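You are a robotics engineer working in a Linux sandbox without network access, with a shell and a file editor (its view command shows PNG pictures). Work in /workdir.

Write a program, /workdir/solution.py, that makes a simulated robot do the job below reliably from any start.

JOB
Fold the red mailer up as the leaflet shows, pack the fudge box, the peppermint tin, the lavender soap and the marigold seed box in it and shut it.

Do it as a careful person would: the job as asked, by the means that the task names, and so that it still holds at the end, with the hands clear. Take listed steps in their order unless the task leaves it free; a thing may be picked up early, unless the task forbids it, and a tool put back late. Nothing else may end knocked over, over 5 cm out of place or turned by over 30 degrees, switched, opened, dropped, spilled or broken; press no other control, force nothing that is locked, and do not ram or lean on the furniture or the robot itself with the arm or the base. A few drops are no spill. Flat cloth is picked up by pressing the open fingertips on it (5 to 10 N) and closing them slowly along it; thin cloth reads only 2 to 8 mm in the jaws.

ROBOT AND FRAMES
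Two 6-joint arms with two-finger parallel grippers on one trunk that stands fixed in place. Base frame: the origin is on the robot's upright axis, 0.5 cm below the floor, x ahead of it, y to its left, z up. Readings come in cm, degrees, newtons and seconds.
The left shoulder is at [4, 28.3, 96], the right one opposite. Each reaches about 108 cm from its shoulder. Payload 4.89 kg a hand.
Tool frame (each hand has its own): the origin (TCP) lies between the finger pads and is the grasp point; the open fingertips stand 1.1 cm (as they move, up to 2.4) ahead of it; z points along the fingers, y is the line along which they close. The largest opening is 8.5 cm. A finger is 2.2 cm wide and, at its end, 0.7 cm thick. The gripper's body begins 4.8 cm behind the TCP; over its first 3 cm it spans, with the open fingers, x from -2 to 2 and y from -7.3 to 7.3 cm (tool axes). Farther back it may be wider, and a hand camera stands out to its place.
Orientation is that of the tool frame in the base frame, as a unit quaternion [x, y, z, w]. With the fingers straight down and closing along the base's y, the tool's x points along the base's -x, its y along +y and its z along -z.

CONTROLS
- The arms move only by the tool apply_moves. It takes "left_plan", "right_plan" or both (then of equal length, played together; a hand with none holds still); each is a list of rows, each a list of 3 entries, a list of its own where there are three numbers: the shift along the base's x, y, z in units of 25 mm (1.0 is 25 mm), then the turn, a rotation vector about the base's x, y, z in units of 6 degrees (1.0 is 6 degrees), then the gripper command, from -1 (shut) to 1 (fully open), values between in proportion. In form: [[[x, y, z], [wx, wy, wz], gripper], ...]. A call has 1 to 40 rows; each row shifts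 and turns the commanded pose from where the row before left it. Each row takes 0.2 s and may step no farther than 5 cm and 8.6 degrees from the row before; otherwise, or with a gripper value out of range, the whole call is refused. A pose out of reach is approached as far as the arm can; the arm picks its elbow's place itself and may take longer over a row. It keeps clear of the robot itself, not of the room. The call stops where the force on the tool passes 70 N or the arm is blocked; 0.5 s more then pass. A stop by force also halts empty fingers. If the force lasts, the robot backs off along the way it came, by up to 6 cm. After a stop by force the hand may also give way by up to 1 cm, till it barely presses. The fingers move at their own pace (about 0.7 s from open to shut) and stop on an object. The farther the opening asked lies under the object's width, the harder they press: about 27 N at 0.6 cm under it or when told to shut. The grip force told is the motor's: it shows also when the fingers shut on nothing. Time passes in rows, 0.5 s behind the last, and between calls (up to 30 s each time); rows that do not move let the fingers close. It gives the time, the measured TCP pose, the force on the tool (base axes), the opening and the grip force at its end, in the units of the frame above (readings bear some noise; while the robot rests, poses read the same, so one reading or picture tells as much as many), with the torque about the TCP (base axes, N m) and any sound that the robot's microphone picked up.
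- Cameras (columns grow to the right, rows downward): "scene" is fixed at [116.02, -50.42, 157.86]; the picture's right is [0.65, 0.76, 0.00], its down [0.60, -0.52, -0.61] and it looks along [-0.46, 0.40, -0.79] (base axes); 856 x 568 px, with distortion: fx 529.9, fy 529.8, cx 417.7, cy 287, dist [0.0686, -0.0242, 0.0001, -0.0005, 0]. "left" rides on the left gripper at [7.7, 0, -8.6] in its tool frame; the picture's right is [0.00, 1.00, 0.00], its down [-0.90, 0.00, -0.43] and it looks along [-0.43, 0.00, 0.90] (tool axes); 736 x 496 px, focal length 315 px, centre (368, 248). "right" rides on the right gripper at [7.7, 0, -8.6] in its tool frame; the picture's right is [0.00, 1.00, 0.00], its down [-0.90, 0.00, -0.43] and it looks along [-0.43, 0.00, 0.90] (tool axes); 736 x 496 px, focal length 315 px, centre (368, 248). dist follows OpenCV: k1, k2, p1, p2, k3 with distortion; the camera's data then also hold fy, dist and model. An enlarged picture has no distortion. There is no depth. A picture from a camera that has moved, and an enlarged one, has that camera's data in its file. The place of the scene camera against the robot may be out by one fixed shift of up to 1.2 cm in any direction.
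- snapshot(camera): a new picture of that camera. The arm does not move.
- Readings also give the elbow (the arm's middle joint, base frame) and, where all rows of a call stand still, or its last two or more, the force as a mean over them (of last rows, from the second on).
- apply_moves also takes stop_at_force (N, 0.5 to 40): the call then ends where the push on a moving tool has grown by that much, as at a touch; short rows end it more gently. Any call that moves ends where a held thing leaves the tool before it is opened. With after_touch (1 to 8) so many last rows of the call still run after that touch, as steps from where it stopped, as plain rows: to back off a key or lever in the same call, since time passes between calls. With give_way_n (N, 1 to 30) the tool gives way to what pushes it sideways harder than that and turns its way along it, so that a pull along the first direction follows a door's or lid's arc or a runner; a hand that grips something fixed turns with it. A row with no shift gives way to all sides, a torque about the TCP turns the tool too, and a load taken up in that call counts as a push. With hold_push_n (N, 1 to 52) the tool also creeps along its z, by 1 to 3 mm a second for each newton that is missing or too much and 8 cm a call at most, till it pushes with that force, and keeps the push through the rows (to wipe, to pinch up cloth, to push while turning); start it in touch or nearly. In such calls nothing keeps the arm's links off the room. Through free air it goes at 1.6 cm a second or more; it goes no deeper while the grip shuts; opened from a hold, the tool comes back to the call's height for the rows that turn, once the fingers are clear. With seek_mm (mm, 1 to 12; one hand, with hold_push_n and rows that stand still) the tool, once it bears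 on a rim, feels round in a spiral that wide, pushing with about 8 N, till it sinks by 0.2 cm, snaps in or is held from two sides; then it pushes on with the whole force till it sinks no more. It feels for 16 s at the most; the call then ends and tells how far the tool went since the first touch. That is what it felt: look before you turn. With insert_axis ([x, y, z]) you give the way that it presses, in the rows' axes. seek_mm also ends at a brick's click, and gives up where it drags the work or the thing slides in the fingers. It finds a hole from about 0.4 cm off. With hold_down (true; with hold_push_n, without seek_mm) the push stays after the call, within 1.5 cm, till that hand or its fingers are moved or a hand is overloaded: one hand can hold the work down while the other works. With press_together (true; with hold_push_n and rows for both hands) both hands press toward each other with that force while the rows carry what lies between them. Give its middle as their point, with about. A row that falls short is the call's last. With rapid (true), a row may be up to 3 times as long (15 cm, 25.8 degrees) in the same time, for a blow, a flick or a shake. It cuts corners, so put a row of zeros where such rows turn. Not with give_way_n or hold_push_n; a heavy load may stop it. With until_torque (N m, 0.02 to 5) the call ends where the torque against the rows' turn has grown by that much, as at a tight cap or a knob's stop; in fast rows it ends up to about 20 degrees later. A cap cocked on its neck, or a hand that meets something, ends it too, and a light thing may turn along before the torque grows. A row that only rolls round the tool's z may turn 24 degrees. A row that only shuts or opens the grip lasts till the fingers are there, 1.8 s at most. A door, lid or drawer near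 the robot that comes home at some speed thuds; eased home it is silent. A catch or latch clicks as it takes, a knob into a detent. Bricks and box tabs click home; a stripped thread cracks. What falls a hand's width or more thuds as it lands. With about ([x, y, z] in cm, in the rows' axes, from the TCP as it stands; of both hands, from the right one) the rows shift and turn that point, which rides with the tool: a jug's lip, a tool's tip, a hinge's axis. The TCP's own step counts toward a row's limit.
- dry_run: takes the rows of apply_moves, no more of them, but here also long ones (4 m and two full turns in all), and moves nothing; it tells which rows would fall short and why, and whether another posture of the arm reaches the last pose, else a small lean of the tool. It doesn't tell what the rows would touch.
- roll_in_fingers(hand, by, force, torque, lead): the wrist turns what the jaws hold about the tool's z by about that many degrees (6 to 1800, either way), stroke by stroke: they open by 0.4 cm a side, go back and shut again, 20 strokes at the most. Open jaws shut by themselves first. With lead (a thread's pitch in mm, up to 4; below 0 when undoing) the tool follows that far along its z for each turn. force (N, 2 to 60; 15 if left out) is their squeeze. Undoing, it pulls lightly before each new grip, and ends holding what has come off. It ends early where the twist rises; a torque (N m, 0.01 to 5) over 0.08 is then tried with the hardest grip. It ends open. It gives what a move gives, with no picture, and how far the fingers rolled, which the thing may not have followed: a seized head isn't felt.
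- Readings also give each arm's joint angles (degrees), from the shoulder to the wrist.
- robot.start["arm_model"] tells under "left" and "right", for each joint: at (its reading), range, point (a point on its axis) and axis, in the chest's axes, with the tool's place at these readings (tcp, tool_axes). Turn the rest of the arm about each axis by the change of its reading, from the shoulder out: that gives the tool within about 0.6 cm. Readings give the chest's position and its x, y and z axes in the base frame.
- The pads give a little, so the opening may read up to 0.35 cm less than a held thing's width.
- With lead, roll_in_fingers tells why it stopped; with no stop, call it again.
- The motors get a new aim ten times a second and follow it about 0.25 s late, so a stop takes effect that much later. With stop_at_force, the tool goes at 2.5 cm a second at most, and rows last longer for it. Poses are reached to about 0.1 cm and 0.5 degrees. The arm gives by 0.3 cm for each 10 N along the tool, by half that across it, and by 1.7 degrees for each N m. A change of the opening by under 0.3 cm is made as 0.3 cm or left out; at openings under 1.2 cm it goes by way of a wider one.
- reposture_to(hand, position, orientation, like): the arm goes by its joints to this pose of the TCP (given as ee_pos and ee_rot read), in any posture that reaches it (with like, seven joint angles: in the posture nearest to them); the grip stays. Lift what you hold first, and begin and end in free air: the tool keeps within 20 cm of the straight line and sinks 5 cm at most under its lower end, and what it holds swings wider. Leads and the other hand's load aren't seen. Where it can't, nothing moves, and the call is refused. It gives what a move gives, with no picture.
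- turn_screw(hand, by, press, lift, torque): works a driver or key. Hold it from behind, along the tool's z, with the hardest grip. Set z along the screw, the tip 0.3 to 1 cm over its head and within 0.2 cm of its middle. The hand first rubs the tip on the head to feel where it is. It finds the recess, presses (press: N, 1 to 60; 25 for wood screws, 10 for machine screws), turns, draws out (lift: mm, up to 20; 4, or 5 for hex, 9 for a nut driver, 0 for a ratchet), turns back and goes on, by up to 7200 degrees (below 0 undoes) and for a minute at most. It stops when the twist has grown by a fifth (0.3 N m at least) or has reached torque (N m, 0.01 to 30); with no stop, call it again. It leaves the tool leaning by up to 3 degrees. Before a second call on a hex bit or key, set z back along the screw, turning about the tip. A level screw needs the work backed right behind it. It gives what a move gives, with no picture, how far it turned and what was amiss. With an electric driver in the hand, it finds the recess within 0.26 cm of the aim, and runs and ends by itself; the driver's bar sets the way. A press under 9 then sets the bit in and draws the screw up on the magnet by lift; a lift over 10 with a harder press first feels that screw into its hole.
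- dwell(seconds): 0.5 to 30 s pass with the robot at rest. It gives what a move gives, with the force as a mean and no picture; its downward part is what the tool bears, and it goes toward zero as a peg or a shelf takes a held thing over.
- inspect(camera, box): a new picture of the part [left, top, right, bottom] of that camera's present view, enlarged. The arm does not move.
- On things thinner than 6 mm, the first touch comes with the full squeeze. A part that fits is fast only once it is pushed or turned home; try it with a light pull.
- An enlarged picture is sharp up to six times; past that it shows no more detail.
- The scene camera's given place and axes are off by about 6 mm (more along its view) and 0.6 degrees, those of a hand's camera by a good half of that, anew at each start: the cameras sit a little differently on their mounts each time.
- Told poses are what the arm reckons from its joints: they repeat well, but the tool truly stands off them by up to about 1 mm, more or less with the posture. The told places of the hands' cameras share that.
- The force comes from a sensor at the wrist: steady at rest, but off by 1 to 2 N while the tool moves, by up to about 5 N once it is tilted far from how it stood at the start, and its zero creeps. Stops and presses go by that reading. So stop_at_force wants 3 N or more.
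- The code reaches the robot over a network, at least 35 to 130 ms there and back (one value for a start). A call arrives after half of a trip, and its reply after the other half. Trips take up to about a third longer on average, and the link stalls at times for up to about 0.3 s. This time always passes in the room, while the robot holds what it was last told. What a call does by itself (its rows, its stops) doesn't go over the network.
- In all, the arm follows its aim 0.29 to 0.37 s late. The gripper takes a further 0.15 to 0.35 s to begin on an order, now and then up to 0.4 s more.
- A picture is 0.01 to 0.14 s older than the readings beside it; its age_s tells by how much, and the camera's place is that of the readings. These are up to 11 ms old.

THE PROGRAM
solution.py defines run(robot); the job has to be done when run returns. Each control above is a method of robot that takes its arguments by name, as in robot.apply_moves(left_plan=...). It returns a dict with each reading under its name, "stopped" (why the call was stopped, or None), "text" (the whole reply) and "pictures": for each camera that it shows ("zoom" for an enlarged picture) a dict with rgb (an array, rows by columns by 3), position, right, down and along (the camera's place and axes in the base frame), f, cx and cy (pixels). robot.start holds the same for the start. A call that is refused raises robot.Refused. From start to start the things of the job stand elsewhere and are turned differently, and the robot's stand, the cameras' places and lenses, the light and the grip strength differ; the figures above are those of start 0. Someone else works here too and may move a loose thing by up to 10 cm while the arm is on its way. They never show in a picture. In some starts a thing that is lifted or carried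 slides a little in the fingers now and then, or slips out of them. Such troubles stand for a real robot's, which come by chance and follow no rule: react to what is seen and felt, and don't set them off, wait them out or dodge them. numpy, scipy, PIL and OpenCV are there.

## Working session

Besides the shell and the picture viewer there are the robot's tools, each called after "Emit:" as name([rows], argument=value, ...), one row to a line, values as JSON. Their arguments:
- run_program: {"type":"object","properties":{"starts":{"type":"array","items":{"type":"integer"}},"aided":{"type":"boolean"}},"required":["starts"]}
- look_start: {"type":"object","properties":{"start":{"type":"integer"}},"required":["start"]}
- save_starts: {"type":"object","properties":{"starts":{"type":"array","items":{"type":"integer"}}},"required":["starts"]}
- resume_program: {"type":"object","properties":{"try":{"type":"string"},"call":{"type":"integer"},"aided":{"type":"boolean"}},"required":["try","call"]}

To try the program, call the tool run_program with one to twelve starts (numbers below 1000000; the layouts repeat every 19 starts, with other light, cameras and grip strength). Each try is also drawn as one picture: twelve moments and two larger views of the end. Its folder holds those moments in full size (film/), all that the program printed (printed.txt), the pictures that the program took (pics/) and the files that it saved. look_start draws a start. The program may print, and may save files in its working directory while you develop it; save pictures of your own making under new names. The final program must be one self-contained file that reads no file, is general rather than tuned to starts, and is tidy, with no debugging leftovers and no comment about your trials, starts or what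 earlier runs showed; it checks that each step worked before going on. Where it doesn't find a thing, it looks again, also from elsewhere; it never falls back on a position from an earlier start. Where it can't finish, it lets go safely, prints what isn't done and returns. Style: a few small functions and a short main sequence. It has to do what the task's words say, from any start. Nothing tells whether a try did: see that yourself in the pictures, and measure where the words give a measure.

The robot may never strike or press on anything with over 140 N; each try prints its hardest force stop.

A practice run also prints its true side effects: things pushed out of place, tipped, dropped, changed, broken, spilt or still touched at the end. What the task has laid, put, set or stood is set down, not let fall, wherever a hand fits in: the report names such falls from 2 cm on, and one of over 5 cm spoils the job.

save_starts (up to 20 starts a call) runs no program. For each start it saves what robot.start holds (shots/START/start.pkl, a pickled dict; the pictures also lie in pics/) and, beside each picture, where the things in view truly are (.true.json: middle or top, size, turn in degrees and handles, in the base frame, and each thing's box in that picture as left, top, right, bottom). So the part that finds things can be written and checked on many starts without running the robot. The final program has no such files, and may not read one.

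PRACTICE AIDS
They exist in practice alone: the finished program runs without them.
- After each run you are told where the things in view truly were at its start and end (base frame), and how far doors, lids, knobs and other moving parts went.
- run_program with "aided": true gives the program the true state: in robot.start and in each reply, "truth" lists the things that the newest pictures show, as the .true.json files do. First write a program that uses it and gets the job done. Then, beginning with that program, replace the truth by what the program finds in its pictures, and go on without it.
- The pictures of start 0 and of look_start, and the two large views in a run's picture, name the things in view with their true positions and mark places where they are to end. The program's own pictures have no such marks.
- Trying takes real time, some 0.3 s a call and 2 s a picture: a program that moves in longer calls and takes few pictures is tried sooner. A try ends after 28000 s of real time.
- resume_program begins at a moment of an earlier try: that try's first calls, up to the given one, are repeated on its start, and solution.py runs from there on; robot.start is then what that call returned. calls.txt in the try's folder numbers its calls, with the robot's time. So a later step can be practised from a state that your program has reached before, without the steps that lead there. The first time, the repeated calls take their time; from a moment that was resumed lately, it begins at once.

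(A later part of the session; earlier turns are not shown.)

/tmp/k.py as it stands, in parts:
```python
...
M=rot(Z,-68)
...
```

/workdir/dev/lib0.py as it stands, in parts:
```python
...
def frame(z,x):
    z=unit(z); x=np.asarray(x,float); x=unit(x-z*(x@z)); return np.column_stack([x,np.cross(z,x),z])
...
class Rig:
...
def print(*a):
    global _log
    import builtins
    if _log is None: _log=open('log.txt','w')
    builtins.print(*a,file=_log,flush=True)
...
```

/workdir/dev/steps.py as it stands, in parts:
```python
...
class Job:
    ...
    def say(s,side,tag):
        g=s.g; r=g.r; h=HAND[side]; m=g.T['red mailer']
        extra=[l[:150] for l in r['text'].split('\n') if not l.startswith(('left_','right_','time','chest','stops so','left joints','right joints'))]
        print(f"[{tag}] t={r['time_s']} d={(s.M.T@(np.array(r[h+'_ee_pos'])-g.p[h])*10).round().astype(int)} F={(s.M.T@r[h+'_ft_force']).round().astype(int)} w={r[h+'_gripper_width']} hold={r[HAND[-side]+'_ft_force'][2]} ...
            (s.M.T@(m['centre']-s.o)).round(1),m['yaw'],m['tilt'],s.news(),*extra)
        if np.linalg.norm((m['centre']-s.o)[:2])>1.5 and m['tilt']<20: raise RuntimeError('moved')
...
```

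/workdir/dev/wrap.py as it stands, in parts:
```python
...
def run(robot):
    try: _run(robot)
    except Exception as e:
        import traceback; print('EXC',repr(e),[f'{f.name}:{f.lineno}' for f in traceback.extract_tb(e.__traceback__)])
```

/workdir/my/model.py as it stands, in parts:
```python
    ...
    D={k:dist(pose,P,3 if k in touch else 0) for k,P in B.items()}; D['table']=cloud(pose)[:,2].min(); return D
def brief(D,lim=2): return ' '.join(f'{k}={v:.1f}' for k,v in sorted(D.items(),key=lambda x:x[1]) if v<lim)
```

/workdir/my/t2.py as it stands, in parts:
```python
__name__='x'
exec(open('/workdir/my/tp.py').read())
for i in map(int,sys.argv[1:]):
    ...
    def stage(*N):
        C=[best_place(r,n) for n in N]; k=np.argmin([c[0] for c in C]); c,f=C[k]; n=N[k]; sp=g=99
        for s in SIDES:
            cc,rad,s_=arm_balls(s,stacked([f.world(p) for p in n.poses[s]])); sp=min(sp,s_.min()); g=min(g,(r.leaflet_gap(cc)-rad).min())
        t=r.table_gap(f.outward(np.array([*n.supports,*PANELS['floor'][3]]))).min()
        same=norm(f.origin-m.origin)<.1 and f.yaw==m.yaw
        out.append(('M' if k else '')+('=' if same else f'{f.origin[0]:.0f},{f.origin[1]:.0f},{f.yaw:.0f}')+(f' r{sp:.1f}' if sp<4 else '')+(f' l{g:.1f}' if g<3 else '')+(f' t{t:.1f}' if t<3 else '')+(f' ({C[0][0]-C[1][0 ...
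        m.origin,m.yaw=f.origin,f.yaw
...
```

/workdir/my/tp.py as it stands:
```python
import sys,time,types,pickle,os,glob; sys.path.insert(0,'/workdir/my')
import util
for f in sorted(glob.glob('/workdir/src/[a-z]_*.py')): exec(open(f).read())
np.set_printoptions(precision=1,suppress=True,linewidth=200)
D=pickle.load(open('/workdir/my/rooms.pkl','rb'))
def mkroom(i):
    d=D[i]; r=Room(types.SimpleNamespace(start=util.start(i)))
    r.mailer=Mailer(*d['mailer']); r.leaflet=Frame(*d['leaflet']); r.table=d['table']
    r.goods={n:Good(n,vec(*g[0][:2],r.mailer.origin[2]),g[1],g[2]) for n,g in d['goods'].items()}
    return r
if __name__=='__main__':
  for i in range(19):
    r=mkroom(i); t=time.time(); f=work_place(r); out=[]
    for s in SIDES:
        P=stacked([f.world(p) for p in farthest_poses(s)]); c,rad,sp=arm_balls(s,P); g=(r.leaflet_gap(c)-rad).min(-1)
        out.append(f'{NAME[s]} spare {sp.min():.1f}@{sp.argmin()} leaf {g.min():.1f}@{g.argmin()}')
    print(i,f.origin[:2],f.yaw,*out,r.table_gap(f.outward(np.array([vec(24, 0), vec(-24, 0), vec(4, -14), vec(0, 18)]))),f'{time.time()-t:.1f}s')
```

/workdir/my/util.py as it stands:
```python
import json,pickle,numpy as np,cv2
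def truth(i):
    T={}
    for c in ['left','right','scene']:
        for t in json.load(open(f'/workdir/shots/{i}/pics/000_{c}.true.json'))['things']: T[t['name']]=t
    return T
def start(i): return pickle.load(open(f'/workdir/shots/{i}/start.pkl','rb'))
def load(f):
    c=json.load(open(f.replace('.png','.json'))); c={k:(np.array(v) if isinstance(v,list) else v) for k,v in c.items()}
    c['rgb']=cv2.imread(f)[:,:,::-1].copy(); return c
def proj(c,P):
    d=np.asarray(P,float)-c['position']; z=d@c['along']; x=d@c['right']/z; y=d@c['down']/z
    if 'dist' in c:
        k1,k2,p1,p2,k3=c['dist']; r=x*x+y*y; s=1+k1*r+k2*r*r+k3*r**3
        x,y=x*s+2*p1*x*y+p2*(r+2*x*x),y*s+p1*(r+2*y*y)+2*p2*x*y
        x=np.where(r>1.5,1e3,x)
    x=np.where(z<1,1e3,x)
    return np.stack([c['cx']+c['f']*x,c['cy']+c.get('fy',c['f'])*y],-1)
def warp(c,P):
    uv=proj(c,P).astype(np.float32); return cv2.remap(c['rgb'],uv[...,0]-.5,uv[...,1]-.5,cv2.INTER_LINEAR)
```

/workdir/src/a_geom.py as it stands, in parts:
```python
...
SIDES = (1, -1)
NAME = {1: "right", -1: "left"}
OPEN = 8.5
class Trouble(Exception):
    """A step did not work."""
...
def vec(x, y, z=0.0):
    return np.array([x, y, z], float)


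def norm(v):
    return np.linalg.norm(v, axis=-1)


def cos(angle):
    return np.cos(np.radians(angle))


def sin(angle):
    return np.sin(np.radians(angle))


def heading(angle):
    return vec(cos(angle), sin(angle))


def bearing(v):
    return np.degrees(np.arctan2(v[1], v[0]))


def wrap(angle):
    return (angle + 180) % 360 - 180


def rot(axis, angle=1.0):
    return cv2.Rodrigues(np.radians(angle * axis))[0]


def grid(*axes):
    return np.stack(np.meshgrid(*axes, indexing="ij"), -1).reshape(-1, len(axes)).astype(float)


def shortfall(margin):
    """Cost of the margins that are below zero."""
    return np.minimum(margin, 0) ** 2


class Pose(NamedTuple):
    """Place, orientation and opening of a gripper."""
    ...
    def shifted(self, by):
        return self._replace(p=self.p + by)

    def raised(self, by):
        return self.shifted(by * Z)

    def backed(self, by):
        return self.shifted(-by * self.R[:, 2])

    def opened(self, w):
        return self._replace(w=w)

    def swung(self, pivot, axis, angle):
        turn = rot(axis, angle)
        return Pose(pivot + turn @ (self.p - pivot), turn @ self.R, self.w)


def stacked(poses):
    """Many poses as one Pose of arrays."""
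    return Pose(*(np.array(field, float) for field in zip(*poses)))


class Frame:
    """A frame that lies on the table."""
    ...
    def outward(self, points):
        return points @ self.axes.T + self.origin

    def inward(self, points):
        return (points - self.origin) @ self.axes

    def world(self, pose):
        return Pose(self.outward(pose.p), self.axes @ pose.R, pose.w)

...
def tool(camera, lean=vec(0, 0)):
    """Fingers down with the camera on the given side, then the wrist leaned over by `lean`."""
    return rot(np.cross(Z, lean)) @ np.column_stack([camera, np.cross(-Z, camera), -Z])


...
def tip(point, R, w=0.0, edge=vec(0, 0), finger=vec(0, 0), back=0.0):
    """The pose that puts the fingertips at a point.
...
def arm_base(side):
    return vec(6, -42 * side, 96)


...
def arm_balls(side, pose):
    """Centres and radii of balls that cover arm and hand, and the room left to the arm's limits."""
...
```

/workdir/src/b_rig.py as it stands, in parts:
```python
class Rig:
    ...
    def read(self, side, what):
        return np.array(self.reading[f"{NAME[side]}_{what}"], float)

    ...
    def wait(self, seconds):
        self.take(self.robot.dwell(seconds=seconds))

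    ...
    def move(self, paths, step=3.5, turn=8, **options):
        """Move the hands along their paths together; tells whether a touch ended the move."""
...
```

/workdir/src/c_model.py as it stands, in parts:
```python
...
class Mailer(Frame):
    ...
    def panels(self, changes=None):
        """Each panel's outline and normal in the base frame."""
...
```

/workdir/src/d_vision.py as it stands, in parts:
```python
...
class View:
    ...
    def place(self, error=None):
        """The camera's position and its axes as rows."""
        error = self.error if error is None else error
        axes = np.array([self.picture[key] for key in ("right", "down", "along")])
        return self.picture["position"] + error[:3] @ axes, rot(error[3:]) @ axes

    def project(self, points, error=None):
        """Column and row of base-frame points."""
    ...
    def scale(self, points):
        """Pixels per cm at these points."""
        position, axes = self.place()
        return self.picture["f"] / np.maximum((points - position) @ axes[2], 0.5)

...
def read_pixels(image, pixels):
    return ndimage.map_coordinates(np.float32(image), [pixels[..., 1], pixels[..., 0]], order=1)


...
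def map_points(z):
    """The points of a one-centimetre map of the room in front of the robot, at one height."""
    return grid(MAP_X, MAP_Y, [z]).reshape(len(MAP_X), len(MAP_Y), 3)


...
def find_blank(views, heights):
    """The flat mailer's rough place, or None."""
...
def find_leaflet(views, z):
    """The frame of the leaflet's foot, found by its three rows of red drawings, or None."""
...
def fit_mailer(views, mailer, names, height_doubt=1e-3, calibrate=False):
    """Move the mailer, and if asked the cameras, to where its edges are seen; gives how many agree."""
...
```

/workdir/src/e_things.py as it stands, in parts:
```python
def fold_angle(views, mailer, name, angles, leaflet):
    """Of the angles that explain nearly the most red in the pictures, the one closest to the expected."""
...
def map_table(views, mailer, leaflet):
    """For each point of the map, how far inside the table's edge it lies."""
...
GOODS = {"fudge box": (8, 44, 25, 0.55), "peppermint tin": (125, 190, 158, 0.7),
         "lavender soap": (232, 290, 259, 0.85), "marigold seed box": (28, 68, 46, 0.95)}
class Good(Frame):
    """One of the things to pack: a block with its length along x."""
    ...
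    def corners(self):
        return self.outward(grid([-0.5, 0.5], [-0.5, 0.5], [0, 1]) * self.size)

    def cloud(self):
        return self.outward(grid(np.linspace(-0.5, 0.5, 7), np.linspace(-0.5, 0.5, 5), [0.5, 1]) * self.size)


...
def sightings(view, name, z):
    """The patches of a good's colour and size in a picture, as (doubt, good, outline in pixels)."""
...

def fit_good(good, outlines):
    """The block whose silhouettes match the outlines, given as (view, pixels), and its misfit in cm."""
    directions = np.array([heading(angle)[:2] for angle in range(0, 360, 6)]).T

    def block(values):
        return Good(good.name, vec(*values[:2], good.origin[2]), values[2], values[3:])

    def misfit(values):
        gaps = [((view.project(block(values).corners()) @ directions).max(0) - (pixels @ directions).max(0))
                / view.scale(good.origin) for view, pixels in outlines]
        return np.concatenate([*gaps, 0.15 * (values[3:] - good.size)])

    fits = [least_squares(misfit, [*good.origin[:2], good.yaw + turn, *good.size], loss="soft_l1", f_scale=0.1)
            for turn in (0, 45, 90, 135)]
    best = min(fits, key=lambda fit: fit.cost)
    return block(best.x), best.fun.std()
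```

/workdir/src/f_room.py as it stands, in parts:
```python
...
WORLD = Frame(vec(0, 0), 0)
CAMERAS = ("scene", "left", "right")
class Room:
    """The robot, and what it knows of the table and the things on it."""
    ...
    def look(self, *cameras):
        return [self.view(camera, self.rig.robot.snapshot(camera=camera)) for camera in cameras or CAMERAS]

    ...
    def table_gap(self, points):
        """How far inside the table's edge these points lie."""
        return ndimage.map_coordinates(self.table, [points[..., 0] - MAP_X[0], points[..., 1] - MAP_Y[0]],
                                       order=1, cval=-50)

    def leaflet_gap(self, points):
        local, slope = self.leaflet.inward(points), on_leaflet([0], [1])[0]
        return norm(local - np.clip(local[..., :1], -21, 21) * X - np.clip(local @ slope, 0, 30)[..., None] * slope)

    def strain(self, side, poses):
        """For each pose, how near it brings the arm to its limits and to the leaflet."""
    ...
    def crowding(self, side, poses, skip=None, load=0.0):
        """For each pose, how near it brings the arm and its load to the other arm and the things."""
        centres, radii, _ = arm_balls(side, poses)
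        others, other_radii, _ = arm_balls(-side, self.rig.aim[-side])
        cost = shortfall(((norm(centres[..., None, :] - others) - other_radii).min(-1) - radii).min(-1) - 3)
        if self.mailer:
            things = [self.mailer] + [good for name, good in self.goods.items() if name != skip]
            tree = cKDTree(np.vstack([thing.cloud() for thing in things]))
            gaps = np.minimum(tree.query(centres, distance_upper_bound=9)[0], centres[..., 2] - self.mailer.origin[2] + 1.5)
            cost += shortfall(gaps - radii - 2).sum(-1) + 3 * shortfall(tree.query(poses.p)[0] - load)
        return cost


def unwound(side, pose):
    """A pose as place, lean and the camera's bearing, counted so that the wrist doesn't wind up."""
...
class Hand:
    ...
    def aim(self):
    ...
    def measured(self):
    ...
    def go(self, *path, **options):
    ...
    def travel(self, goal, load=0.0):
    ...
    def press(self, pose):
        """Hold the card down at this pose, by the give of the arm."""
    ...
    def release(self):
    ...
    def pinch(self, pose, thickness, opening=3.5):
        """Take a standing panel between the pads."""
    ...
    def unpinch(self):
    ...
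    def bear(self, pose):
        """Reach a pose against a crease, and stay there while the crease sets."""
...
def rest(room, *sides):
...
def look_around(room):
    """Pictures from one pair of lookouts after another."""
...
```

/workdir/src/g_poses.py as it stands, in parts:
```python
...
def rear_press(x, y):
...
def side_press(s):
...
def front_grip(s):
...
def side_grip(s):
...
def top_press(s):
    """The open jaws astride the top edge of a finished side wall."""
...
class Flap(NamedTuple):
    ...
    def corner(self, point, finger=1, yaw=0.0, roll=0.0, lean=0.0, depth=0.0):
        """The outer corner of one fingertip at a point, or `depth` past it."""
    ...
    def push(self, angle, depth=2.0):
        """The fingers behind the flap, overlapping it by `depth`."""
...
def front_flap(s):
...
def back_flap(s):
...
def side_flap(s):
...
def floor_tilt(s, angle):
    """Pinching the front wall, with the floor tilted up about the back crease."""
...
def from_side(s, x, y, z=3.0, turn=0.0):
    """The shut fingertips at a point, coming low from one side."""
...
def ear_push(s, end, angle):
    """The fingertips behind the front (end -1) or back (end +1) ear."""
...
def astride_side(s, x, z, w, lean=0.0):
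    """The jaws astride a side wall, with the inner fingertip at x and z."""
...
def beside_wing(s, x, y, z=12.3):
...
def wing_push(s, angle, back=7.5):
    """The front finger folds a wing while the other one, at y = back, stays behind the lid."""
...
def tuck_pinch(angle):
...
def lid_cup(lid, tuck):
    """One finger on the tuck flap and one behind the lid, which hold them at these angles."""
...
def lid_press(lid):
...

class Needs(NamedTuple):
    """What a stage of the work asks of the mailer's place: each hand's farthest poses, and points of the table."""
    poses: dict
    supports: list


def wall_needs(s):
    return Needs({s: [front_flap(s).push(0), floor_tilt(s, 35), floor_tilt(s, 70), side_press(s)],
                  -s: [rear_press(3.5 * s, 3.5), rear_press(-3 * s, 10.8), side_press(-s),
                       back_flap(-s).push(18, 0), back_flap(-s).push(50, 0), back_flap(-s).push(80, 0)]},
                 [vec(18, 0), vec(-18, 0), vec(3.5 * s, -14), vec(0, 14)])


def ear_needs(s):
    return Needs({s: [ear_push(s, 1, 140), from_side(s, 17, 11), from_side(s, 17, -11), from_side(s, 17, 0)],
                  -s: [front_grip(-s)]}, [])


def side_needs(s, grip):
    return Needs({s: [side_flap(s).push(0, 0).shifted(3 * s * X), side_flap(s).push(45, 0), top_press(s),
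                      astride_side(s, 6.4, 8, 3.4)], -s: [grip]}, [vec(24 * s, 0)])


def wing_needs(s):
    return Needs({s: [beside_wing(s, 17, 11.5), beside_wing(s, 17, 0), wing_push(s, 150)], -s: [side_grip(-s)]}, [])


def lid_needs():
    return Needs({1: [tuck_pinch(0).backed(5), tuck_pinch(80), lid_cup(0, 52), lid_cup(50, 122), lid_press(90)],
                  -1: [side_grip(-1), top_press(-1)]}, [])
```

```bash
cd /workdir && python3 - <<'E'
s=open('src/g_poses.py').read()
s=s[:s.index('class Needs')]+'''class Needs(NamedTuple):
    """What a stage asks of the mailer's place: each hand's farthest poses, the spots that
    the table has to bear, and those where a fingertip must not meet the table's edge."""
    poses: dict
    borne: tuple = ()
    pried: tuple = ()


def wall_needs(s):
    return Needs({s: [front_flap(s).push(0, 0), floor_tilt(s, 35), floor_tilt(s, 70), side_press(s)],
                  -s: [rear_press(3.5 * s, 3.5), rear_press(-3 * s, 10.8), side_press(-s),
                       *(back_flap(-s).push(angle, 0) for angle in (18, 50, 80))]},
                 (vec(18, 0), vec(-18, 0), vec(0, 14)), (vec(3.5 * s, -13),))


def ear_needs(s):
    return Needs({s: [ear_push(s, 1, 140), *(from_side(s, 17, y) for y in (-11, 0, 11))], -s: [front_grip(-s)]})


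def side_needs(s, grip):
    return Needs({s: [side_flap(s).push(0, 0).shifted(2 * s * X), side_flap(s).push(45, 0), top_press(s),
                      astride_side(s, 6.4, 8, 3.4)], -s: [grip]}, (), (vec(23 * s, 0),))


def wing_needs(s):
    return Needs({s: [beside_wing(s, 17, 11.5), beside_wing(s, 17, 0), wing_push(s, 150)], -s: [side_grip(-s)]})


def lid_needs():
    return Needs({1: [tuck_pinch(0).backed(5), tuck_pinch(80), lid_cup(0, 52), lid_cup(50, 122), lid_press(90)],
                  -1: [side_grip(-1), top_press(-1)]})


'''
open('src/g_poses.py','w').write(s)
s=open('src/f_room.py').read()
s=s.replace('''        others, other_radii, _ = arm_balls(-side, self.rig.aim[-side])
        cost = shortfall(((norm(centres[..., None, :] - others) - other_radii).min(-1) - radii).min(-1) - 3)
''','''        cost = shortfall(arm_gap({side: poses, -side: self.rig.aim[-side]}) - 3)
''')
open('src/f_room.py','w').write(s)
s=open('src/a_geom.py').read()
s+='''def arm_gap(poses):
    """The distance between the two arms."""
    (right, radii, _), (left, _, _) = (arm_balls(side, poses[side]) for side in SIDES)
    return (norm(right[..., None, :] - left[..., None, :, :]) - radii - radii[:, None]).min((-2, -1))


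'''
open('src/a_geom.py','w').write(s)
E
cat > src/h_goods.py <<'E'
# ---------------------------------------------------------------- handling the goods

def sight(room, views, name):
    """Note where the pictures show a good on the table; tells whether they do."""
    finds = [(doubt, good, view, outline) for view in views
             for doubt, good, outline in sightings(view, name, room.mailer.origin[2])
             if doubt < 2 and room.table_gap(good.origin) > -5 and room.leaflet_gap(good.origin) > 1
             and min(norm(good.origin - arm_base(side)) for side in SIDES) < 113]
    if finds:
        _, good, view, outline = min(finds, key=lambda find: find[0])
        room.goods[name] = fit_good(good, view, outline)
    return bool(finds)


def search(room, name):
    if not any(sight(room, views, name) for views in look_around(room)):
        raise Trouble(f"the {name} was not found")


def grasp(good, turn=0, skew=0, lean=20):
    """The jaws across a good, in its frame; a hand that leans far takes it by the near end."""
    length, width = good.size[:2] if turn % 180 == 0 else good.size[1::-1]
    point = heading(turn) * (length / 2 - 1.6) * (lean > 20) + (0.45 + 1.1 * sin(lean)) * Z
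    return tip(point, tool(heading(turn + skew), lean * heading(turn + skew)), width)


def awkwardness(room, side, poses, name):
    """The cost of coming down on a good, for each of the grasping poses in the base frame."""
    poses = stacked(poses)
    return sum(room.strain(side, pose) + 2 * room.crowding(side, pose, skip=name)
               for pose in (poses, poses.opened(np.minimum(poses.w + 2.6, OPEN)).raised(3))) / 2


def best_grasp(room, good, plain):
    """Cost, side and pose of the best grasp; only the plain ones fit into the mailer."""
    turns = (0, 180) if plain or good.size[0] > 7.1 else (0, 90, 180, 270)
    kinds = list(product(turns, *([] if plain else [(0, -20, 20), (20, 0, 35)])))
    poses, choices = [grasp(good, *kind) for kind in kinds], []
    for side in SIDES:
        costs = awkwardness(room, side, map(good.world, poses), good.name)
        for cost, pose, (turn, *others) in zip(costs, poses, kinds):
            way = unwound(side, good.world(pose)) - unwound(side, room.rig.aim[side])
            oddness = 4 * abs(sin(turn)) + (abs(others[0]) / 7 + abs(others[1] - 20) / 10 if others else 0)
            choices.append((cost + oddness + norm(way[:3]) / 40 + norm(way[3:]) / 90, side, pose))
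    return min(choices, key=lambda choice: choice[0])


def holds(hand):
    return hand.measured.w > 3


def pick_up(room, name, plain):
    """Take a good, looking once more from just above it; gives the hand and its grasp, or None."""
    before = room.goods[name]
    _, side, pose = best_grasp(room, before, plain)
    rest(room, -side)
    room.hand(side, before).travel(pose.backed(5).raised(5).opened(OPEN))
    if not sight(room, room.look(NAME[side]), name):
        return search(room, name)
    good = room.goods[name]
    _, best_side, pose = best_grasp(room, good, plain)
    hand = room.hand(side, good)
    if best_side != side or norm(good.origin - before.origin) > 3:
        return None
    hand.travel(pose.raised(4).opened(OPEN))
    hand.go(pose.opened(min(OPEN, pose.w + 2.6 + 4 * abs(pose.R[0, 0] * pose.R[1, 0]))), step=1)
    hand.go(pose.opened(2.6))
    hand.go(hand.aim.raised(1.5), step=0.8)
    if holds(hand):
        return hand, pose
    hand.go(hand.aim.opened(OPEN).raised(6))
    return None


def set_down(hand, path):
    """Carry what the hand holds along a path, lower it till it touches and let go; tells whether it arrived."""
    path = [pose.opened(hand.aim.w) for pose in path]
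    hand.travel(path[0], load=6.5)
    if holds(hand):
        hand.go(*path[1:-1], path[-1].raised(1.2), step=1.5)
        hand.go(path[-1].raised(-0.5), step=0.25, stop_at_force=4)
    arrived = holds(hand)
    hand.go(hand.aim.opened(min(OPEN, hand.measured.w + 1)))
    hand.go(hand.aim.raised(3), hand.aim._replace(p=path[0].p).raised(2), step=1.5)
    return arrived


def free_spot(room, good, side, pose, zone):
    """A frame on the table, clear of a zone and of the other goods, from which a good is easily taken."""
    spots = map_points(good.origin[2])[::2, ::2][room.table[::2, ::2] > 4]
    spots = spots[spots[:, 0] > 25]
    cost = norm(spots - good.origin) / 8 + shortfall(room.table_gap(spots) - 7) + shortfall(room.leaflet_gap(spots) - 10)
    gap = cKDTree(zone[:, :2]).query(spots[:, :2])[0]
    cost += 3 * shortfall(gap - 9) + shortfall(gap - 15) / 8
    for other in room.goods.values():
        cost += shortfall(norm(spots - other.origin) - 12)
    nearest = np.argsort(cost)[:400]
    frames = [Frame(spot, bearing(arm_base(side) - spot) + 180 * (pose.R[0, 0] < 0)) for spot in spots[nearest]]
    plain = grasp(good, 180 * (pose.R[0, 0] < 0))
    cost = cost[nearest] + sum(awkwardness(room, side, [frame.world(each) for frame in frames], good.name)
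                               for each in (pose, plain.backed(-3).raised(3)))
    return frames[cost.argmin()]


def move_aside(room, name, zone):
    """Try once to put a good on a free spot."""
    if taken := pick_up(room, name, plain=False):
        (hand, pose), good = taken, room.goods.pop(name)
        spot = free_spot(room, good, hand.side, pose, zone)
        if set_down(room.hand(hand.side, spot), [pose.raised(1.5), pose]):
            room.goods[name] = Good(name, spot.origin, spot.yaw, good.size)
        else:
            search(room, name)


def clear_zone(room, zone):
    """Move the goods off these points of the table; tells whether any lay there."""
    tree = cKDTree(zone[:, :2])
    for attempt in range(12):
        in_way = [name for name, good in room.goods.items() if tree.query(good.cloud()[:, :2])[0].min() < 2.5]
        if not in_way:
            return attempt > 0
        move_aside(room, in_way[0], zone)
    raise Trouble("the goods could not be moved out of the way")


def pack(room, name, s, layer):
    """Lay a good on the mailer's left or right stack."""
    slot = Frame(vec(3.3 * s, 0.5, CARD + 2 * layer), -90)
    for _ in range(8):
        if best_grasp(room, room.goods[name], plain=True)[0] > 14:
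            move_aside(room, name, room.mailer.cloud())
        elif taken := pick_up(room, name, plain=True):
            hand, good = room.hand(taken[0].side), room.goods.pop(name)
            pose = slot.world(grasp(good))
            if layer == 0:
                pose = pose.swung(slot.origin, Y, -10 * s).raised(0.35)
            entry = pose.shifted(-1.1 * Y).raised(WALL_TOP + 1.8 - slot.origin[2]).opened(hand.aim.w)
            hand.travel(entry.shifted(-8 * Y), load=6.5)
            locate(room, "scene", NAME[hand.side])
            if set_down(hand, [entry.shifted(-8 * Y), entry, entry.raised(-3), pose]):
                return
            search(room, name)
    raise Trouble(f"the {name} could not be packed")


E
cat > src/i_place.py <<'E'
# ---------------------------------------------------------------- finding and moving the mailer

def survey(room):
    """Find the mailer, the leaflet, the table and the goods."""
    views = [room.view(camera, room.rig.robot.start) for camera in CAMERAS]
    for more in look_around(room):
        views += more
        mailer = find_blank(views, range(66, 84, 4))
        if mailer and fit_mailer(views, mailer, PANELS, 5, calibrate=True) > 200:
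            room.mailer, room.leaflet = mailer, find_leaflet(views, mailer.origin[2])
        if room.leaflet:
            room.table = map_table(views, room.mailer, room.leaflet)
            if all([sight(room, views, name) for name in GOODS]):
                return
    raise Trouble("not all the things were found")


def locate(room, *cameras):
    """Measure the mailer's place anew; gives how far it was off."""
    mailer = room.mailer
    before = mailer.panels()["floor"][0]
    steady = [name for name in PANELS if "back" not in mailer.angles or name in ("floor", "front")
              or name[0] in ("outer", "top", "inner")]
    views = room.look(*cameras)
    if not mailer.angles and (found := find_blank(views, mailer.origin[2:])):
        mailer.origin, mailer.yaw = found.origin, found.yaw
    if fit_mailer(views, mailer, steady) < 25:
        raise Trouble("the mailer is not where it was expected")
    return norm(mailer.panels()["floor"][0] - before).max()


def calibrate(room):
    """Feel the table's height, and measure the blank and the cameras' errors from several sides."""
    heights, views = [], []
    for side in SIDES:
        rest(room, -side)
        hand = room.hand(side)
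        for camera in (side * X, -Y):
            hand.travel(tip(9 * camera + vec(0, 3, 17), tool(camera)))
            views += room.look(NAME[side])
        touch = tip(CARD * Z, tool(-Y))
        hand.go(touch.raised(1.5))
        if not hand.go(touch.raised(-1.5), step=0.2, stop_at_force=4):
            raise Trouble("the table was not felt")
        heights.append(hand.measured.p[2] - touch.p[2])
        hand.go(touch.raised(5))
    rest(room, *SIDES)
    room.mailer.origin[2] += np.mean(heights)
    fit_mailer(views + room.look("scene"), room.mailer, PANELS, calibrate=True)


def best_place(room, needs):
    """Cost and frame of the place on the table that best meets these needs."""
    mailer, best = room.mailer, (np.inf, None)
    origins = mailer.origin + grid(np.arange(-26, 15, 2), np.arange(-26, 45, 2), [0])[:, None]
    borne, pried = np.array([*needs.borne, *PANELS["floor"][3]]), np.reshape(needs.pried, (-1, 3))
    body = mailer.inward(mailer.cloud())[::5]
    for turn in [turn for turn in range(-180, 180, 6) if abs(wrap(mailer.yaw + turn + 80)) < 70]:
        axes = rot(Z, mailer.yaw + turn)
        cost = abs(turn) / 30 + norm(origins[:, 0] - mailer.origin) / 10
        cost += 2 * (cost > 0) + shortfall(room.leaflet_gap(origins + body @ axes.T).min(1) - 4)
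        cost += 2 * shortfall(room.table_gap(origins + borne @ axes.T) - 4).sum(1)
        cost += 2 * shortfall(abs(room.table_gap(origins + pried @ axes.T)) - 4).sum(1)
        for side, poses in needs.poses.items():
            p, R, w = stacked(poses)
            cost += room.strain(side, Pose(origins + p @ axes.T, axes @ R, w)).max(1)
        if cost.min() < best[0]:
            best = cost.min(), Frame(origins[cost.argmin(), 0], mailer.yaw + turn)
    return best


def slides(room, place):
    """Ways for the mailer to a place, as lists of frames: straight, or bowed to or from the leaflet."""
    mailer, pivot = room.mailer, vec(0, 5)
    start, end, turn = mailer.outward(pivot), place.outward(pivot), wrap(place.yaw - mailer.yaw)
    for bow in (0, -4, -8, 4):
        yield [Frame(start + part * (end - start) + bow * sin(180 * part) * room.leaflet.axes[:, 1]
                     - rot(Z, mailer.yaw + part * turn) @ pivot, mailer.yaw + part * turn)
               for part in np.linspace(0, 1, 19)]


def swept(room, frames, needs):
    """The points that the mailer passes over, and those where the hands then work."""
    body = room.mailer.inward(room.mailer.cloud())
    hands = [stacked(poses).p + 2.5 * heading(angle) for poses in needs.poses.values() for angle in range(0, 360, 90)]
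    return np.vstack([frame.outward(body) for frame in frames] + [frames[-1].outward(np.vstack(hands))])


def in_corner(frame, side, corner, camera, slack=0.0):
    """Shut fingertips on the table in a nook between the blank's side flap and ear, in the base frame."""
    point = frame.outward(corner * (vec(14.85, 6.9) + slack))
    home = (arm_base(side) - point) * [1, 1, 0]
    R = tool(frame.axes @ camera, home / norm(home) * np.clip(2.3 * (norm(home) - 84), 0, 30))
    return tip(point + (0.03 + abs(R[2, :2]) @ [1.1, 0.7]) * Z, R)


def plan_push(room, place):
    """The frames through which the blank can be pushed towards a place, and each hand's nook and camera side."""
    plans = []
    for (rank, frames), swap, end in product(enumerate(slides(room, place)), SIDES, SIDES):
        cost = np.array([4 * shortfall(room.leaflet_gap(frame.outward(FLAT_BLANK)).min() - 2.5)
                         + shortfall(room.table_gap(frame.outward(vec(0, 5))) - 9) for frame in frames])
        nooks, poses = {}, {}
        for side in SIDES:
            options = [(side, side * swap * vec(1, end), camera) for camera in (-Y, Y)]
            paths = [stacked([in_corner(frame, *option) for frame in frames]) for option in options]
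            strains = [room.strain(side, path) for path in paths]
            k = np.argmin(np.sum(strains, 1))
            nooks[side], poses[side] = options[k], paths[k]
            cost += strains[k] + shortfall(room.table_gap(paths[k].p + 2.4 * paths[k].R[..., 2]) - 2)
        cost += shortfall(arm_gap(poses) - 4)
        count = (np.maximum.accumulate(cost) < 30).sum()
        # Each diagonal pair of nooks has the longer lever for one way of turning.
        weak = end * wrap(place.yaw - room.mailer.yaw) > 10
        plans.append((cost[:count].max(initial=0) + cost.mean() + rank / 2 + 4 * weak - 10 * count, frames[:count], nooks))
    return min(plans, key=lambda plan: plan[0])[1:]


def push_blank(room, place, needs):
    """Slide the flat blank to a place between the fingertips of both hands."""
    rig, mailer = room.rig, room.mailer
    for _ in range(8):
        if norm((mailer.origin - place.origin)[:2]) < 1.8 and abs(wrap(mailer.yaw - place.yaw)) < 5:
            clear_zone(room, swept(room, [mailer], needs))
            return
        frames, nooks = plan_push(room, place)
        if len(frames) < 2:
            raise Trouble("the blank is out of reach")
        if clear_zone(room, swept(room, frames, needs)):
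            rest(room, *SIDES)
        for side, nook in nooks.items():
            room.hand(side, WORLD).travel(in_corner(mailer, *nook, 0.9).raised(3))
        if locate(room) > 0.8:
            continue
        rig.move({side: [in_corner(mailer, *nook, slack) for slack in (0.9, 0)] for side, nook in nooks.items()}, step=0.6)
        rig.move({side: [in_corner(frame, *nook) for frame in frames] for side, nook in nooks.items()}, step=2)
        rig.move({side: [in_corner(frames[-1], *nook, 0.7).raised(z) for z in (0.2, 6)] for side, nook in nooks.items()})
        mailer.origin, mailer.yaw = frames[-1].origin, frames[-1].yaw
        locate(room)
    raise Trouble("the blank could not be pushed into place")


def hold_at(room, side, needs):
    """Pinch a wall, slide the mailer to a place that meets the needs, and hold it down there."""
    hand, grip = room.hand(side), needs.poses[side][0]
    frames = next(slides(room, best_place(room, needs)[1]))[::3]
    clear_zone(room, swept(room, frames, needs))
    hand.pinch(grip, CARD if abs(grip.p[0]) < 6 else 0.95)
    room.rig.move({side: [frame.world(grip) for frame in frames]}, step=2, turn=4)
    room.mailer.origin, room.mailer.yaw = frames[-1].origin, frames[-1].yaw
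    hand.go(grip.raised(-0.6))
    return hand


E
rm src/h_place.py
cat > src/j_fold.py <<'E'
# ---------------------------------------------------------------- folding

def measure(room, expected, spread=(-90, 40)):
    """Note the angles of creases as the pictures show them."""
    room.mailer.angles.update(expected)
    views = room.look()
    for name, angle in expected.items():
        room.mailer.angles[name] = fold_angle(views, room.mailer, name, np.arange(angle + spread[0], angle + spread[1], 3),
                                              room.leaflet)


def pry(hand, flap, squeeze):
    """Lift a flat flap by the friction of one fingertip on its edge, and slip the other one under it."""
    def at_edge(out, z, finger=1, yaw=13, roll=0):
        return flap.corner(flap.point(0, flap.length + out) + z * Z, finger, yaw, roll)

    hand.travel(at_edge(1.2, 3))
    hand.go(at_edge(1, 1))
    lag, force = hand.lag, hand.force
    hand.go(at_edge(0.8, -0.25), step=0.4)
    if (hand.force - force)[2] > 1.5:
        flap = flap._replace(hinge=flap.hinge + ((hand.lag - lag)[2] - 0.25) * Z)
    hand.go(at_edge(0.8, -0.03), at_edge(-0.4, -0.03), step=0.3)
    flap = flap._replace(hinge=flap.hinge + ((hand.lag - lag) @ flap.outward - 0.4) * flap.outward)
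    hand.go(at_edge(-squeeze, -0.03), at_edge(-squeeze, 0.62, roll=14.3), step=0.6, turn=5)
    radius = flap.length - squeeze
    under = [flap.corner(flap.point(np.degrees(np.arcsin(z / radius)), radius), -1, -13 * (1 - part), 14.3 * (1 - part),
                         flap.lean * part, 0.55) for z, part in ((1, 0.3), (1.6, 0.7), (2.2, 1))]
    hand.go(at_edge(-squeeze, 0.62, 1, 0, 14.3), at_edge(-squeeze, -0.03, -1, -13, 14.3), *under, step=0.6, turn=5)
    hand.go(*(flap.corner(flap.point(angle, radius), lean=flap.lean, depth=0.55)
              for angle in range(10, 46, 5) if radius * sin(angle) > 2.4), step=2.5)
    return flap


def fold_front(room, s):
    """Fold the front wall so far over that it springs back upright."""
    hand, holder = room.hand(s), room.hand(-s)
    holder.press(rear_press(3.5 * s, 3.5))
    hand.travel(front_flap(s).push(0, -7))
    locate(room)
    flap = pry(hand, front_flap(s), 0.3)
    hand.go(flap.push(55, 1.2), *(flap.push(angle, 1.6) for angle in (70, 85, 100, 115, 128, 141)), step=1.5)
    hand.bear(flap.push(154, 1.5))
    hand.go(*(flap.push(angle, 1.6) for angle in (140, 120, 100, 80, 66)), flap.push(55, -5), step=2)
    holder.release()
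    measure(room, {"front": 90})


def crease_back(room, s):
    """Start the back crease by tilting the floor up, so that the lid comes off the table."""
    hand, holder = room.hand(s), room.hand(-s)
    holder.press(rear_press(-3 * s, 10.8))
    locate(room)
    hand.pinch(floor_tilt(s, 0), CARD)
    hand.go(*(floor_tilt(s, angle) for angle in np.linspace(0, 70, 9)))
    room.rig.wait(2)
    hand.go(*(floor_tilt(s, angle) for angle in np.linspace(70, 36, 5)))
    holder.release()
    holder.go(holder.aim.backed(4), holder.aim.backed(4).raised(17))
    hand.go(*(floor_tilt(s, angle) for angle in np.linspace(36, 0, 5)))
    measure(room, {"back": 36}, (-36, 30))
    holder.press(side_press(-s))
    hand.unpinch()
    hand.press(side_press(s))
    holder.release()


def fold_back(room, s):
    """Fold the back wall, with the lid as its lever, so far over that it springs back upright."""
    hand, holder, flap = room.hand(-s), room.hand(s), back_flap(-s)
    locate(room)
    hand.travel(flap.push(18, 0).shifted(2 * Y))
    hand.go(*(flap.push(angle, 1 + (angle > 60)) for angle in range(20, 111, 10)), step=4)
    hand.go(flap.push(120, 5), flap.push(130, 9), flap.push(134, 14), flap.push(136, 17.8), step=3)
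    hand.bear(flap.push(154, 17.8))
    hand.go(flap.push(130, 17), flap.push(115, 9), *(flap.push(angle) for angle in range(100, 69, -10)), flap.push(70, -4), step=4)
    measure(room, {"back": 90})
    holder.release()


def fold_walls(room):
    s = min(SIDES, key=lambda side: best_place(room, wall_needs(side))[0])
    push_blank(room, best_place(room, wall_needs(s))[1], wall_needs(s))
    calibrate(room)
    fold_front(room, s)
    crease_back(room, s)
    fold_back(room, s)


def fold_ears(room, s):
    hand, gate = room.hand(s), from_side(s, 17, 0)
    hand.travel(gate.raised(6))
    locate(room)
    holder = hold_at(room, -s, ear_needs(s))
    hand.travel(gate.raised(2))
    locate(room)
    for end, name in ((1, "back ear"), (-1, "front ear")):
        behind = ear_push(s, end, -58)
        hand.go(gate, behind.shifted(4 * s * X), behind)
        hand.go(*(ear_push(s, end, angle) for angle in (-30, -5, 15, 35, 55, 75, 90, 105, 120, 140)), step=1.6)
        room.rig.wait(4)
        hand.go(*(ear_push(s, end, angle) for angle in (120, 105, 90, 75, 60, 45)), gate, step=2)
    hand.go(from_side(s, 17, 10), from_side(s, 7.3, 10))
    hand.go(from_side(s, 7.3, 6.8), step=1)
    hand.go(from_side(s, 7.3, 10), from_side(s, 17, 10), gate.raised(4))
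    measure(room, {"back": 90, ("back ear", s): 81, ("front ear", s): 81})
    holder.unpinch()


def fold_side(room, s, grip):
    """Raise a side wall, roll its inner half over the ears and press its tabs home."""
    def behind(angle, radius=11):
        return astride_side(s, HALF_WIDTH + 1.2 + radius * cos(angle), CARD / 2 + radius * sin(angle), 4.3, 15)

    hand = room.hand(s)
    hand.travel(side_flap(s).push(0, -10))
    locate(room)
    holder = hold_at(room, -s, side_needs(s, grip))
    hand.travel(side_flap(s).push(0, -7))
    locate(room)
    flap = pry(hand, side_flap(s), 0.22)
    hand.go(flap.push(55, 1), flap.push(65, 1.6), flap.push(75), flap.push(92), step=2)
    room.rig.wait(2)
    hand.go(*(flap.push(angle) for angle in (75, 60, 45, 35)), flap.push(35, -3), step=3)
    measure(room, {("outer", s): 51}, (-51, 30))
    hand.travel(behind(35, 15))
    hand.go(*(behind(angle) for angle in (35, 50, 65, 80, 90)), step=2)
    hand.go(*(astride_side(s, *at) for at in ((8.5, 11, 4.3, 15), (6.8, 9.5, 3.7, 20), (6.5, 8.2, 3.4, 20),
                                              (6.4, 7, 3.4, 15), (6.4, 5, 3.4, 5), (6.4, 1.5, 3.4))), step=0.8)
    hand.go(*(astride_side(s, x, 1.5, w) for x, w in ((7.5, 2.1), (8.3, 1.25), (9, 0))), step=0.3)
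    hand.go(astride_side(s, 7.5, 1.5, 3))
    hand.go(astride_side(s, 7.5, 9, 3))
    room.mailer.angles.update({(name, s): 90 for name in ("outer", "top", "inner", "front ear", "back ear")})
    hand.press(top_press(s))
    hand.release()
    holder.unpinch()


def fold_wing(room, s):
    hand = room.hand(s)
    hand.travel(beside_wing(s, 20, -3))
    locate(room)
    holder = hold_at(room, -s, wing_needs(s))
    hand.travel(beside_wing(s, 17, 0))
    locate(room)
    hand.go(beside_wing(s, 17, 11.5), beside_wing(s, 12, 11.5, 11.4))
    hand.go(*(wing_push(s, angle) for angle in (-15, 0, 20, 45, 70, 90)), step=1.2)
    hand.go(wing_push(s, 110, 7.3), wing_push(s, 125, 6.3), wing_push(s, 155, 5.85), step=0.6)
    room.rig.wait(3)
    hand.go(wing_push(s, 125, 6.5), wing_push(s, 105, 7.3), wing_push(s, 85), wing_push(s, 60), beside_wing(s, 17, 3), step=1.2)
    measure(room, {("wing", s): 87})
    holder.unpinch()


def fold_tuck(room):
    hand = room.hand(1)
    locate(room)
    holder = hold_at(room, -1, lid_needs())
    holder.unpinch()
    locate(room)
    holder.press(top_press(-1))
    hand.pinch(tuck_pinch(0), CARD, 7)
    hand.go(*(tuck_pinch(angle) for angle in np.linspace(0, 82, 13)))
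    room.rig.wait(3)
    hand.go(*(tuck_pinch(angle) for angle in np.linspace(82, 48, 7)))
    hand.unpinch()
    holder.release()
    measure(room, {"tuck": 45}, (-45, 30))


def shut(room):
    hand, holder = room.hand(1), room.hand(-1)
    rest(room, 1)
    holder.travel(top_press(-1).raised(6))
    locate(room)
    holder.press(top_press(-1))
    hand.travel(lid_cup(-8, 40).raised(5))
    locate(room)
    hand.go(lid_cup(-8, 40), lid_cup(0, 52))
    hand.go(*(lid_cup(lid, 65) for lid in range(10, 51, 10)), step=1.5)
    hand.go(*(lid_cup(51, tuck) for tuck in (75, 85, 95, 105, 115, 122)), step=0.7, turn=4)
    hand.go(lid_cup(61, 120), lid_cup(68, 113), step=0.7, turn=4)
    hand.go(lid_press(70), lid_press(70), turn=4)
    hand.go(lid_press(80), lid_press(90), lid_press(94), step=0.5)
    room.rig.wait(3)
    hand.go(lid_press(90).raised(1), step=0.3)
    hand.go(lid_press(90).raised(10))
    holder.release()
    room.mailer.angles["tuck"] = 90
    measure(room, {"lid": 90}, (-90, 1))


E
cat > src/k_main.py <<'E'
# ---------------------------------------------------------------- the job

STAGES = [
    ("finding the things", survey),
    ("the front and back walls", fold_walls),
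    ("the left ears", fold_ears, -1),
    ("the right ears", fold_ears, 1),
    ("the right side wall", fold_side, 1, front_grip(-1)),
    ("the left side wall", fold_side, -1, side_grip(1)),
    ("the left lid wing", fold_wing, -1),
    ("the right lid wing", fold_wing, 1),
    ("the tuck flap", fold_tuck),
    ("packing the fudge box", pack, "fudge box", -1, 0),
    ("packing the peppermint tin", pack, "peppermint tin", -1, 1),
    ("packing the lavender soap", pack, "lavender soap", 1, 0),
    ("packing the marigold seed box", pack, "marigold seed box", 1, 1),
    ("shutting the lid", shut),
]


def run(robot):
    room, stages = Room(robot), list(STAGES)
    try:
        while stages:
            _, stage, *arguments = stages[0]
            stage(room, *arguments)
            stages.pop(0)
    except (Trouble, robot.Refused) as trouble:
        print(f"Stopped because {trouble}. Not done: {', '.join(stage[0] for stage in stages)}.")
    rest(room, *SIDES)
E
python3 - <<'E'
s=open('/workdir/src/e_things.py').read()
s=s[:s.index('def fit_good')]+'''def fit_good(good, view, outline):
    """The block whose silhouette best matches an outline in a picture."""
    directions = np.array([heading(angle)[:2] for angle in range(0, 360, 6)]).T

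    def block(values):
        return Good(good.name, vec(*values[:2], good.origin[2]), values[2], values[3:])

    def misfit(values):
        gaps = (view.project(block(values).corners()) @ directions).max(0) - (outline @ directions).max(0) - 0.7
        return np.r_[gaps / view.scale(good.origin), (values[3:] - good.size) * [0.15, 0.25, 0.8]]

    fits = [least_squares(misfit, [*good.origin[:2], good.yaw + turn, *good.size], loss="soft_l1", f_scale=0.1)
            for turn in (0, 45, 90, 135)]
    return block(min(fits, key=lambda fit: fit.cost).x)


'''
open('/workdir/src/e_things.py','w').write(s)
E
```

```text
(no output)
```

```bash
cd /workdir && cat > my/off.py <<'E'
"""offline run with stubbed vision: reach, leaflet, arm-arm and route clearances"""
__name__='x'
exec(open('/workdir/my/tp.py').read().replace("exec(open(f).read())","exec(compile(open(f).read(),f,'exec'))"))
import traceback
class F:
    Refused=KeyError
    def __init__(s,i):
        s.start=util.start(i); s.P={k:Rig(s).aim[k] for k in SIDES}; s.t=0; s.n=0; s.bad={}
    def reply(s,stop=None):
        r=dict(s.start); s.n+=1; r['stopped']=stop
        st=[f.name for f in traceback.extract_stack()]
        for k,p in s.P.items():
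            h=NAME[k]; r[h+'_ee_pos']=p.p; r[h+'_ee_rot']=Rotation.from_matrix(p.R).as_quat()
            r[h+'_gripper_width']=4.1 if abs(p.w-2.6)<1e-6 else max(p.w,.93 if abs(R_.mailer.inward(p.p)[0])>7 else .3)
        r['text']='heard: click, click'
        return r
    def dwell(s,seconds): s.t+=seconds; return s.reply()
    def apply_moves(s,left_plan=None,right_plan=None,**k):
        L={1:[],-1:[]}; s.t+=.6
        for i in range(len(left_plan or right_plan)):
            s.t+=.2
            for sd,pl in((-1,left_plan),(1,right_plan)):
                if pl:
                    d,rv,g=pl[i]; assert norm(d)<=2 and norm(rv)*6<8.6; p=s.P[sd]; s.P[sd]=Pose(p.p+2.5*np.array(d),rot(6*np.array(rv))@p.R,(g+1)*4.25)
                L[sd].append(s.P[sd])
        st=[f'{f.name}:{f.lineno}' for f in traceback.extract_stack()[2:-1] if f.name not in('go','move')]
        L={k:stacked(v) for k,v in L.items()}; M=dict(arms=arm_gap(L).min()-1)
        for sd,pl in((-1,left_plan),(1,right_plan)):
            if not pl: continue
            c,r,sp=arm_balls(sd,L[sd]); M[f'spare{sd}']=sp.min()-2; M[f'leaf{sd}']=(R_.leaflet_gap(c)-r).min()-1.5
            if 'travel' in st[-1]: M[f'box{sd}']=(cKDTree(R_.mailer.cloud()).query(c)[0]-r).min()-.3
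            if R_.goods and not any('pick_up' in x or 'set_down' in x for x in st): M[f'goods{sd}']=(cKDTree(np.vstack([g.cloud() for g in R_.goods.values()])).query(c)[0]-r).min()-.3
        b=' '.join(f'{k}={v:.1f}' for k,v in M.items() if v<0)
        if b: print('   ',' '.join(x for x in st if 'travel' not in x),b)
        if 'stop_at_force' in k and 'calibrate' in st[-1]:
            sd=1 if right_plan else -1; s.P[sd]=s.P[sd].raised(1.5); return s.reply('force')
        return s.reply()
def locate(room,*a): return 0
def measure(room,e,*a): room.mailer.angles.update(e)
def sight(*a): return True
def fit_mailer(*a,**k): return 999
Room.look=lambda s,*a:[]
_ma=move_aside
def move_aside(room,name,z):
    a=room.goods[name].origin; _ma(room,name,z); MV.append(f'{name[0]}{a[:2].round().astype(int)}>{room.goods[name].origin[:2].astype(int)}')
_ff=fold_front
def fold_front(room,s): MV.append(f'[s={s} {room.mailer.origin[:2].round()} {room.mailer.yaw:.0f}]'); _ff(room,s)
def go(i):
    global R_,MV
    R_=mkroom(i); f=R_.rig.robot=F(i); MV=[]; t=time.time()
    rest(R_,*SIDES)
    try:
        for _,fn,*a in STAGES[1:]: fn(R_,*a)
    except Trouble as e: print('   TROUBLE',e)
    print(i,f'calls {f.n} t={f.t:.0f} cpu={time.time()-t:.0f}',*MV,flush=True)
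for i in map(int,sys.argv[1:]): go(i)
E
OMP_NUM_THREADS=1 python3 my/off.py 0 9
```

```text
Traceback (most recent call last):
  File "/workdir/my/off.py", line 56, in <module>
    for i in map(int,sys.argv[1:]): go(i)
                                    ~~^^^
  File "/workdir/my/off.py", line 53, in go
    for _,fn,*a in STAGES[1:]: fn(R_,*a)
                               ~~^^^^^^^
  File "/workdir/src/j_fold.py", line 83, in fold_walls
    push_blank(room, best_place(room, wall_needs(s))[1], wall_needs(s))
    ~~~~~~~~~~^^^^^^^^^^^^^^^^^^^^^^^^^^^^^^^^^^^^^^^^^^^^^^^^^^^^^^^^^
  File "/workdir/src/i_place.py", line 126, in push_blank
    frames, nooks = plan_push(room, place)
                    ~~~~~~~~~^^^^^^^^^^^^^
  File "/workdir/src/i_place.py", line 102, in plan_push
    + shortfall(room.table_gap(frame.outward(vec(0, 5))) - 9) for frame in frames])
                ~~~~~~~~~~~~~~^^^^^^^^^^^^^^^^^^^^^^^^^^
  File "/workdir/src/f_room.py", line 27, in table_gap
    return ndimage.map_coordinates(self.table, [points[..., 0] - MAP_X[0], points[..., 1] - MAP_Y[0]],
           ~~~~~~~~~~~~~~~~~~~~~~~^^^^^^^^^^^^^^^^^^^^^^^^^^^^^^^^^^^^^^^^^^^^^^^^^^^^^^^^^^^^^^^^^^^^
RuntimeError: input and output rank must be > 0
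```

```bash
cd /workdir && cat > my/ed.py <<'E'
import glob
def rep(a,b,count=1):
    hits=[f for f in sorted(glob.glob('/workdir/src/*.py')) if a in open(f).read()]
    n=sum(open(f).read().count(a) for f in hits)
    if count and n!=count: print('!! found',n,'of',repr(a[:70])); return
    for f in hits:
        s=open(f).read(); open(f,'w').write(s.replace(a,b))
def redef(name,text):
    """replace a top-level def/class"""
    import re
    for f in sorted(glob.glob('/workdir/src/*.py')):
        s=open(f).read(); m=re.search(rf'^(def|class) {name}\b.*?(?=\n\n\n|\Z)',s,re.S|re.M)
        if m:
            t=text.strip('\n'); open(f,'w').write(s[:m.start()]+t+s[m.end()+(0 if t else 3):]); return
    print('!! no def',name)
E
python3 - <<'E'
import sys; sys.path.insert(0,'my'); from ed import *
rep('''        return ndimage.map_coordinates(self.table, [points[..., 0] - MAP_X[0], points[..., 1] - MAP_Y[0]],
                                       order=1, cval=-50)
''','''        return read_pixels(self.table.T + 50, points[None] - vec(MAP_X[0], MAP_Y[0]))[0] - 50
''')
E
OMP_NUM_THREADS=1 python3 my/off.py 0 9
```

```text
    fold_ears:103 leaf-1=-1.8
    fold_ears:104 leaf-1=-1.6
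    fold_ears:105 leaf-1=-1.8
    pack:133 pick_up:65 spare1=-0.2
    pack:133 pick_up:66 spare1=-0.1
    pack:133 pick_up:68 spare1=-0.0
    pack:139 spare1=-0.3
0 calls 299 t=609 cpu=36 p[48 10]>[38 17] [s=1 [ 59. -11.] -54] p[38 17]>[30  3] l[108 -23]>[ 90 -23]
    fold_walls:84 calibrate:39 spare-1=-5.2
    fold_walls:84 calibrate:42 spare-1=-4.1
    fold_walls:84 calibrate:43 spare-1=-0.7
    fold_walls:84 calibrate:46 spare-1=-1.1
    fold_walls:85 fold_front:47 fold_front:38 press:111 spare-1=-0.7
    fold_walls:85 fold_front:47 fold_front:38 press:112 spare-1=-0.7
    fold_walls:85 fold_front:47 fold_front:45 release:116 spare-1=-0.8
    fold_walls:86 crease_back:55 spare1=-0.9
    fold_walls:86 crease_back:57 spare1=-0.9
    fold_walls:86 crease_back:64 press:111 spare1=-1.4 box1=-0.3
    fold_walls:86 crease_back:64 press:112 spare1=-1.4
    fold_walls:87 fold_back:78 release:116 spare1=-1.5
    fold_ears:94 hold_at:148 pinch:120 box1=-0.3
    fold_ears:92 spare1=-12.9
    fold_ears:95 spare1=-9.1 box1=-1.1
    shut:177 spare1=-1.7
    shut:179 spare1=-0.8
9 calls 287 t=621 cpu=35 f[80  4]>[ 84 -77] p[76 -5]>[ 62 -75] [s=1 [ 72. -21.] -27]
```

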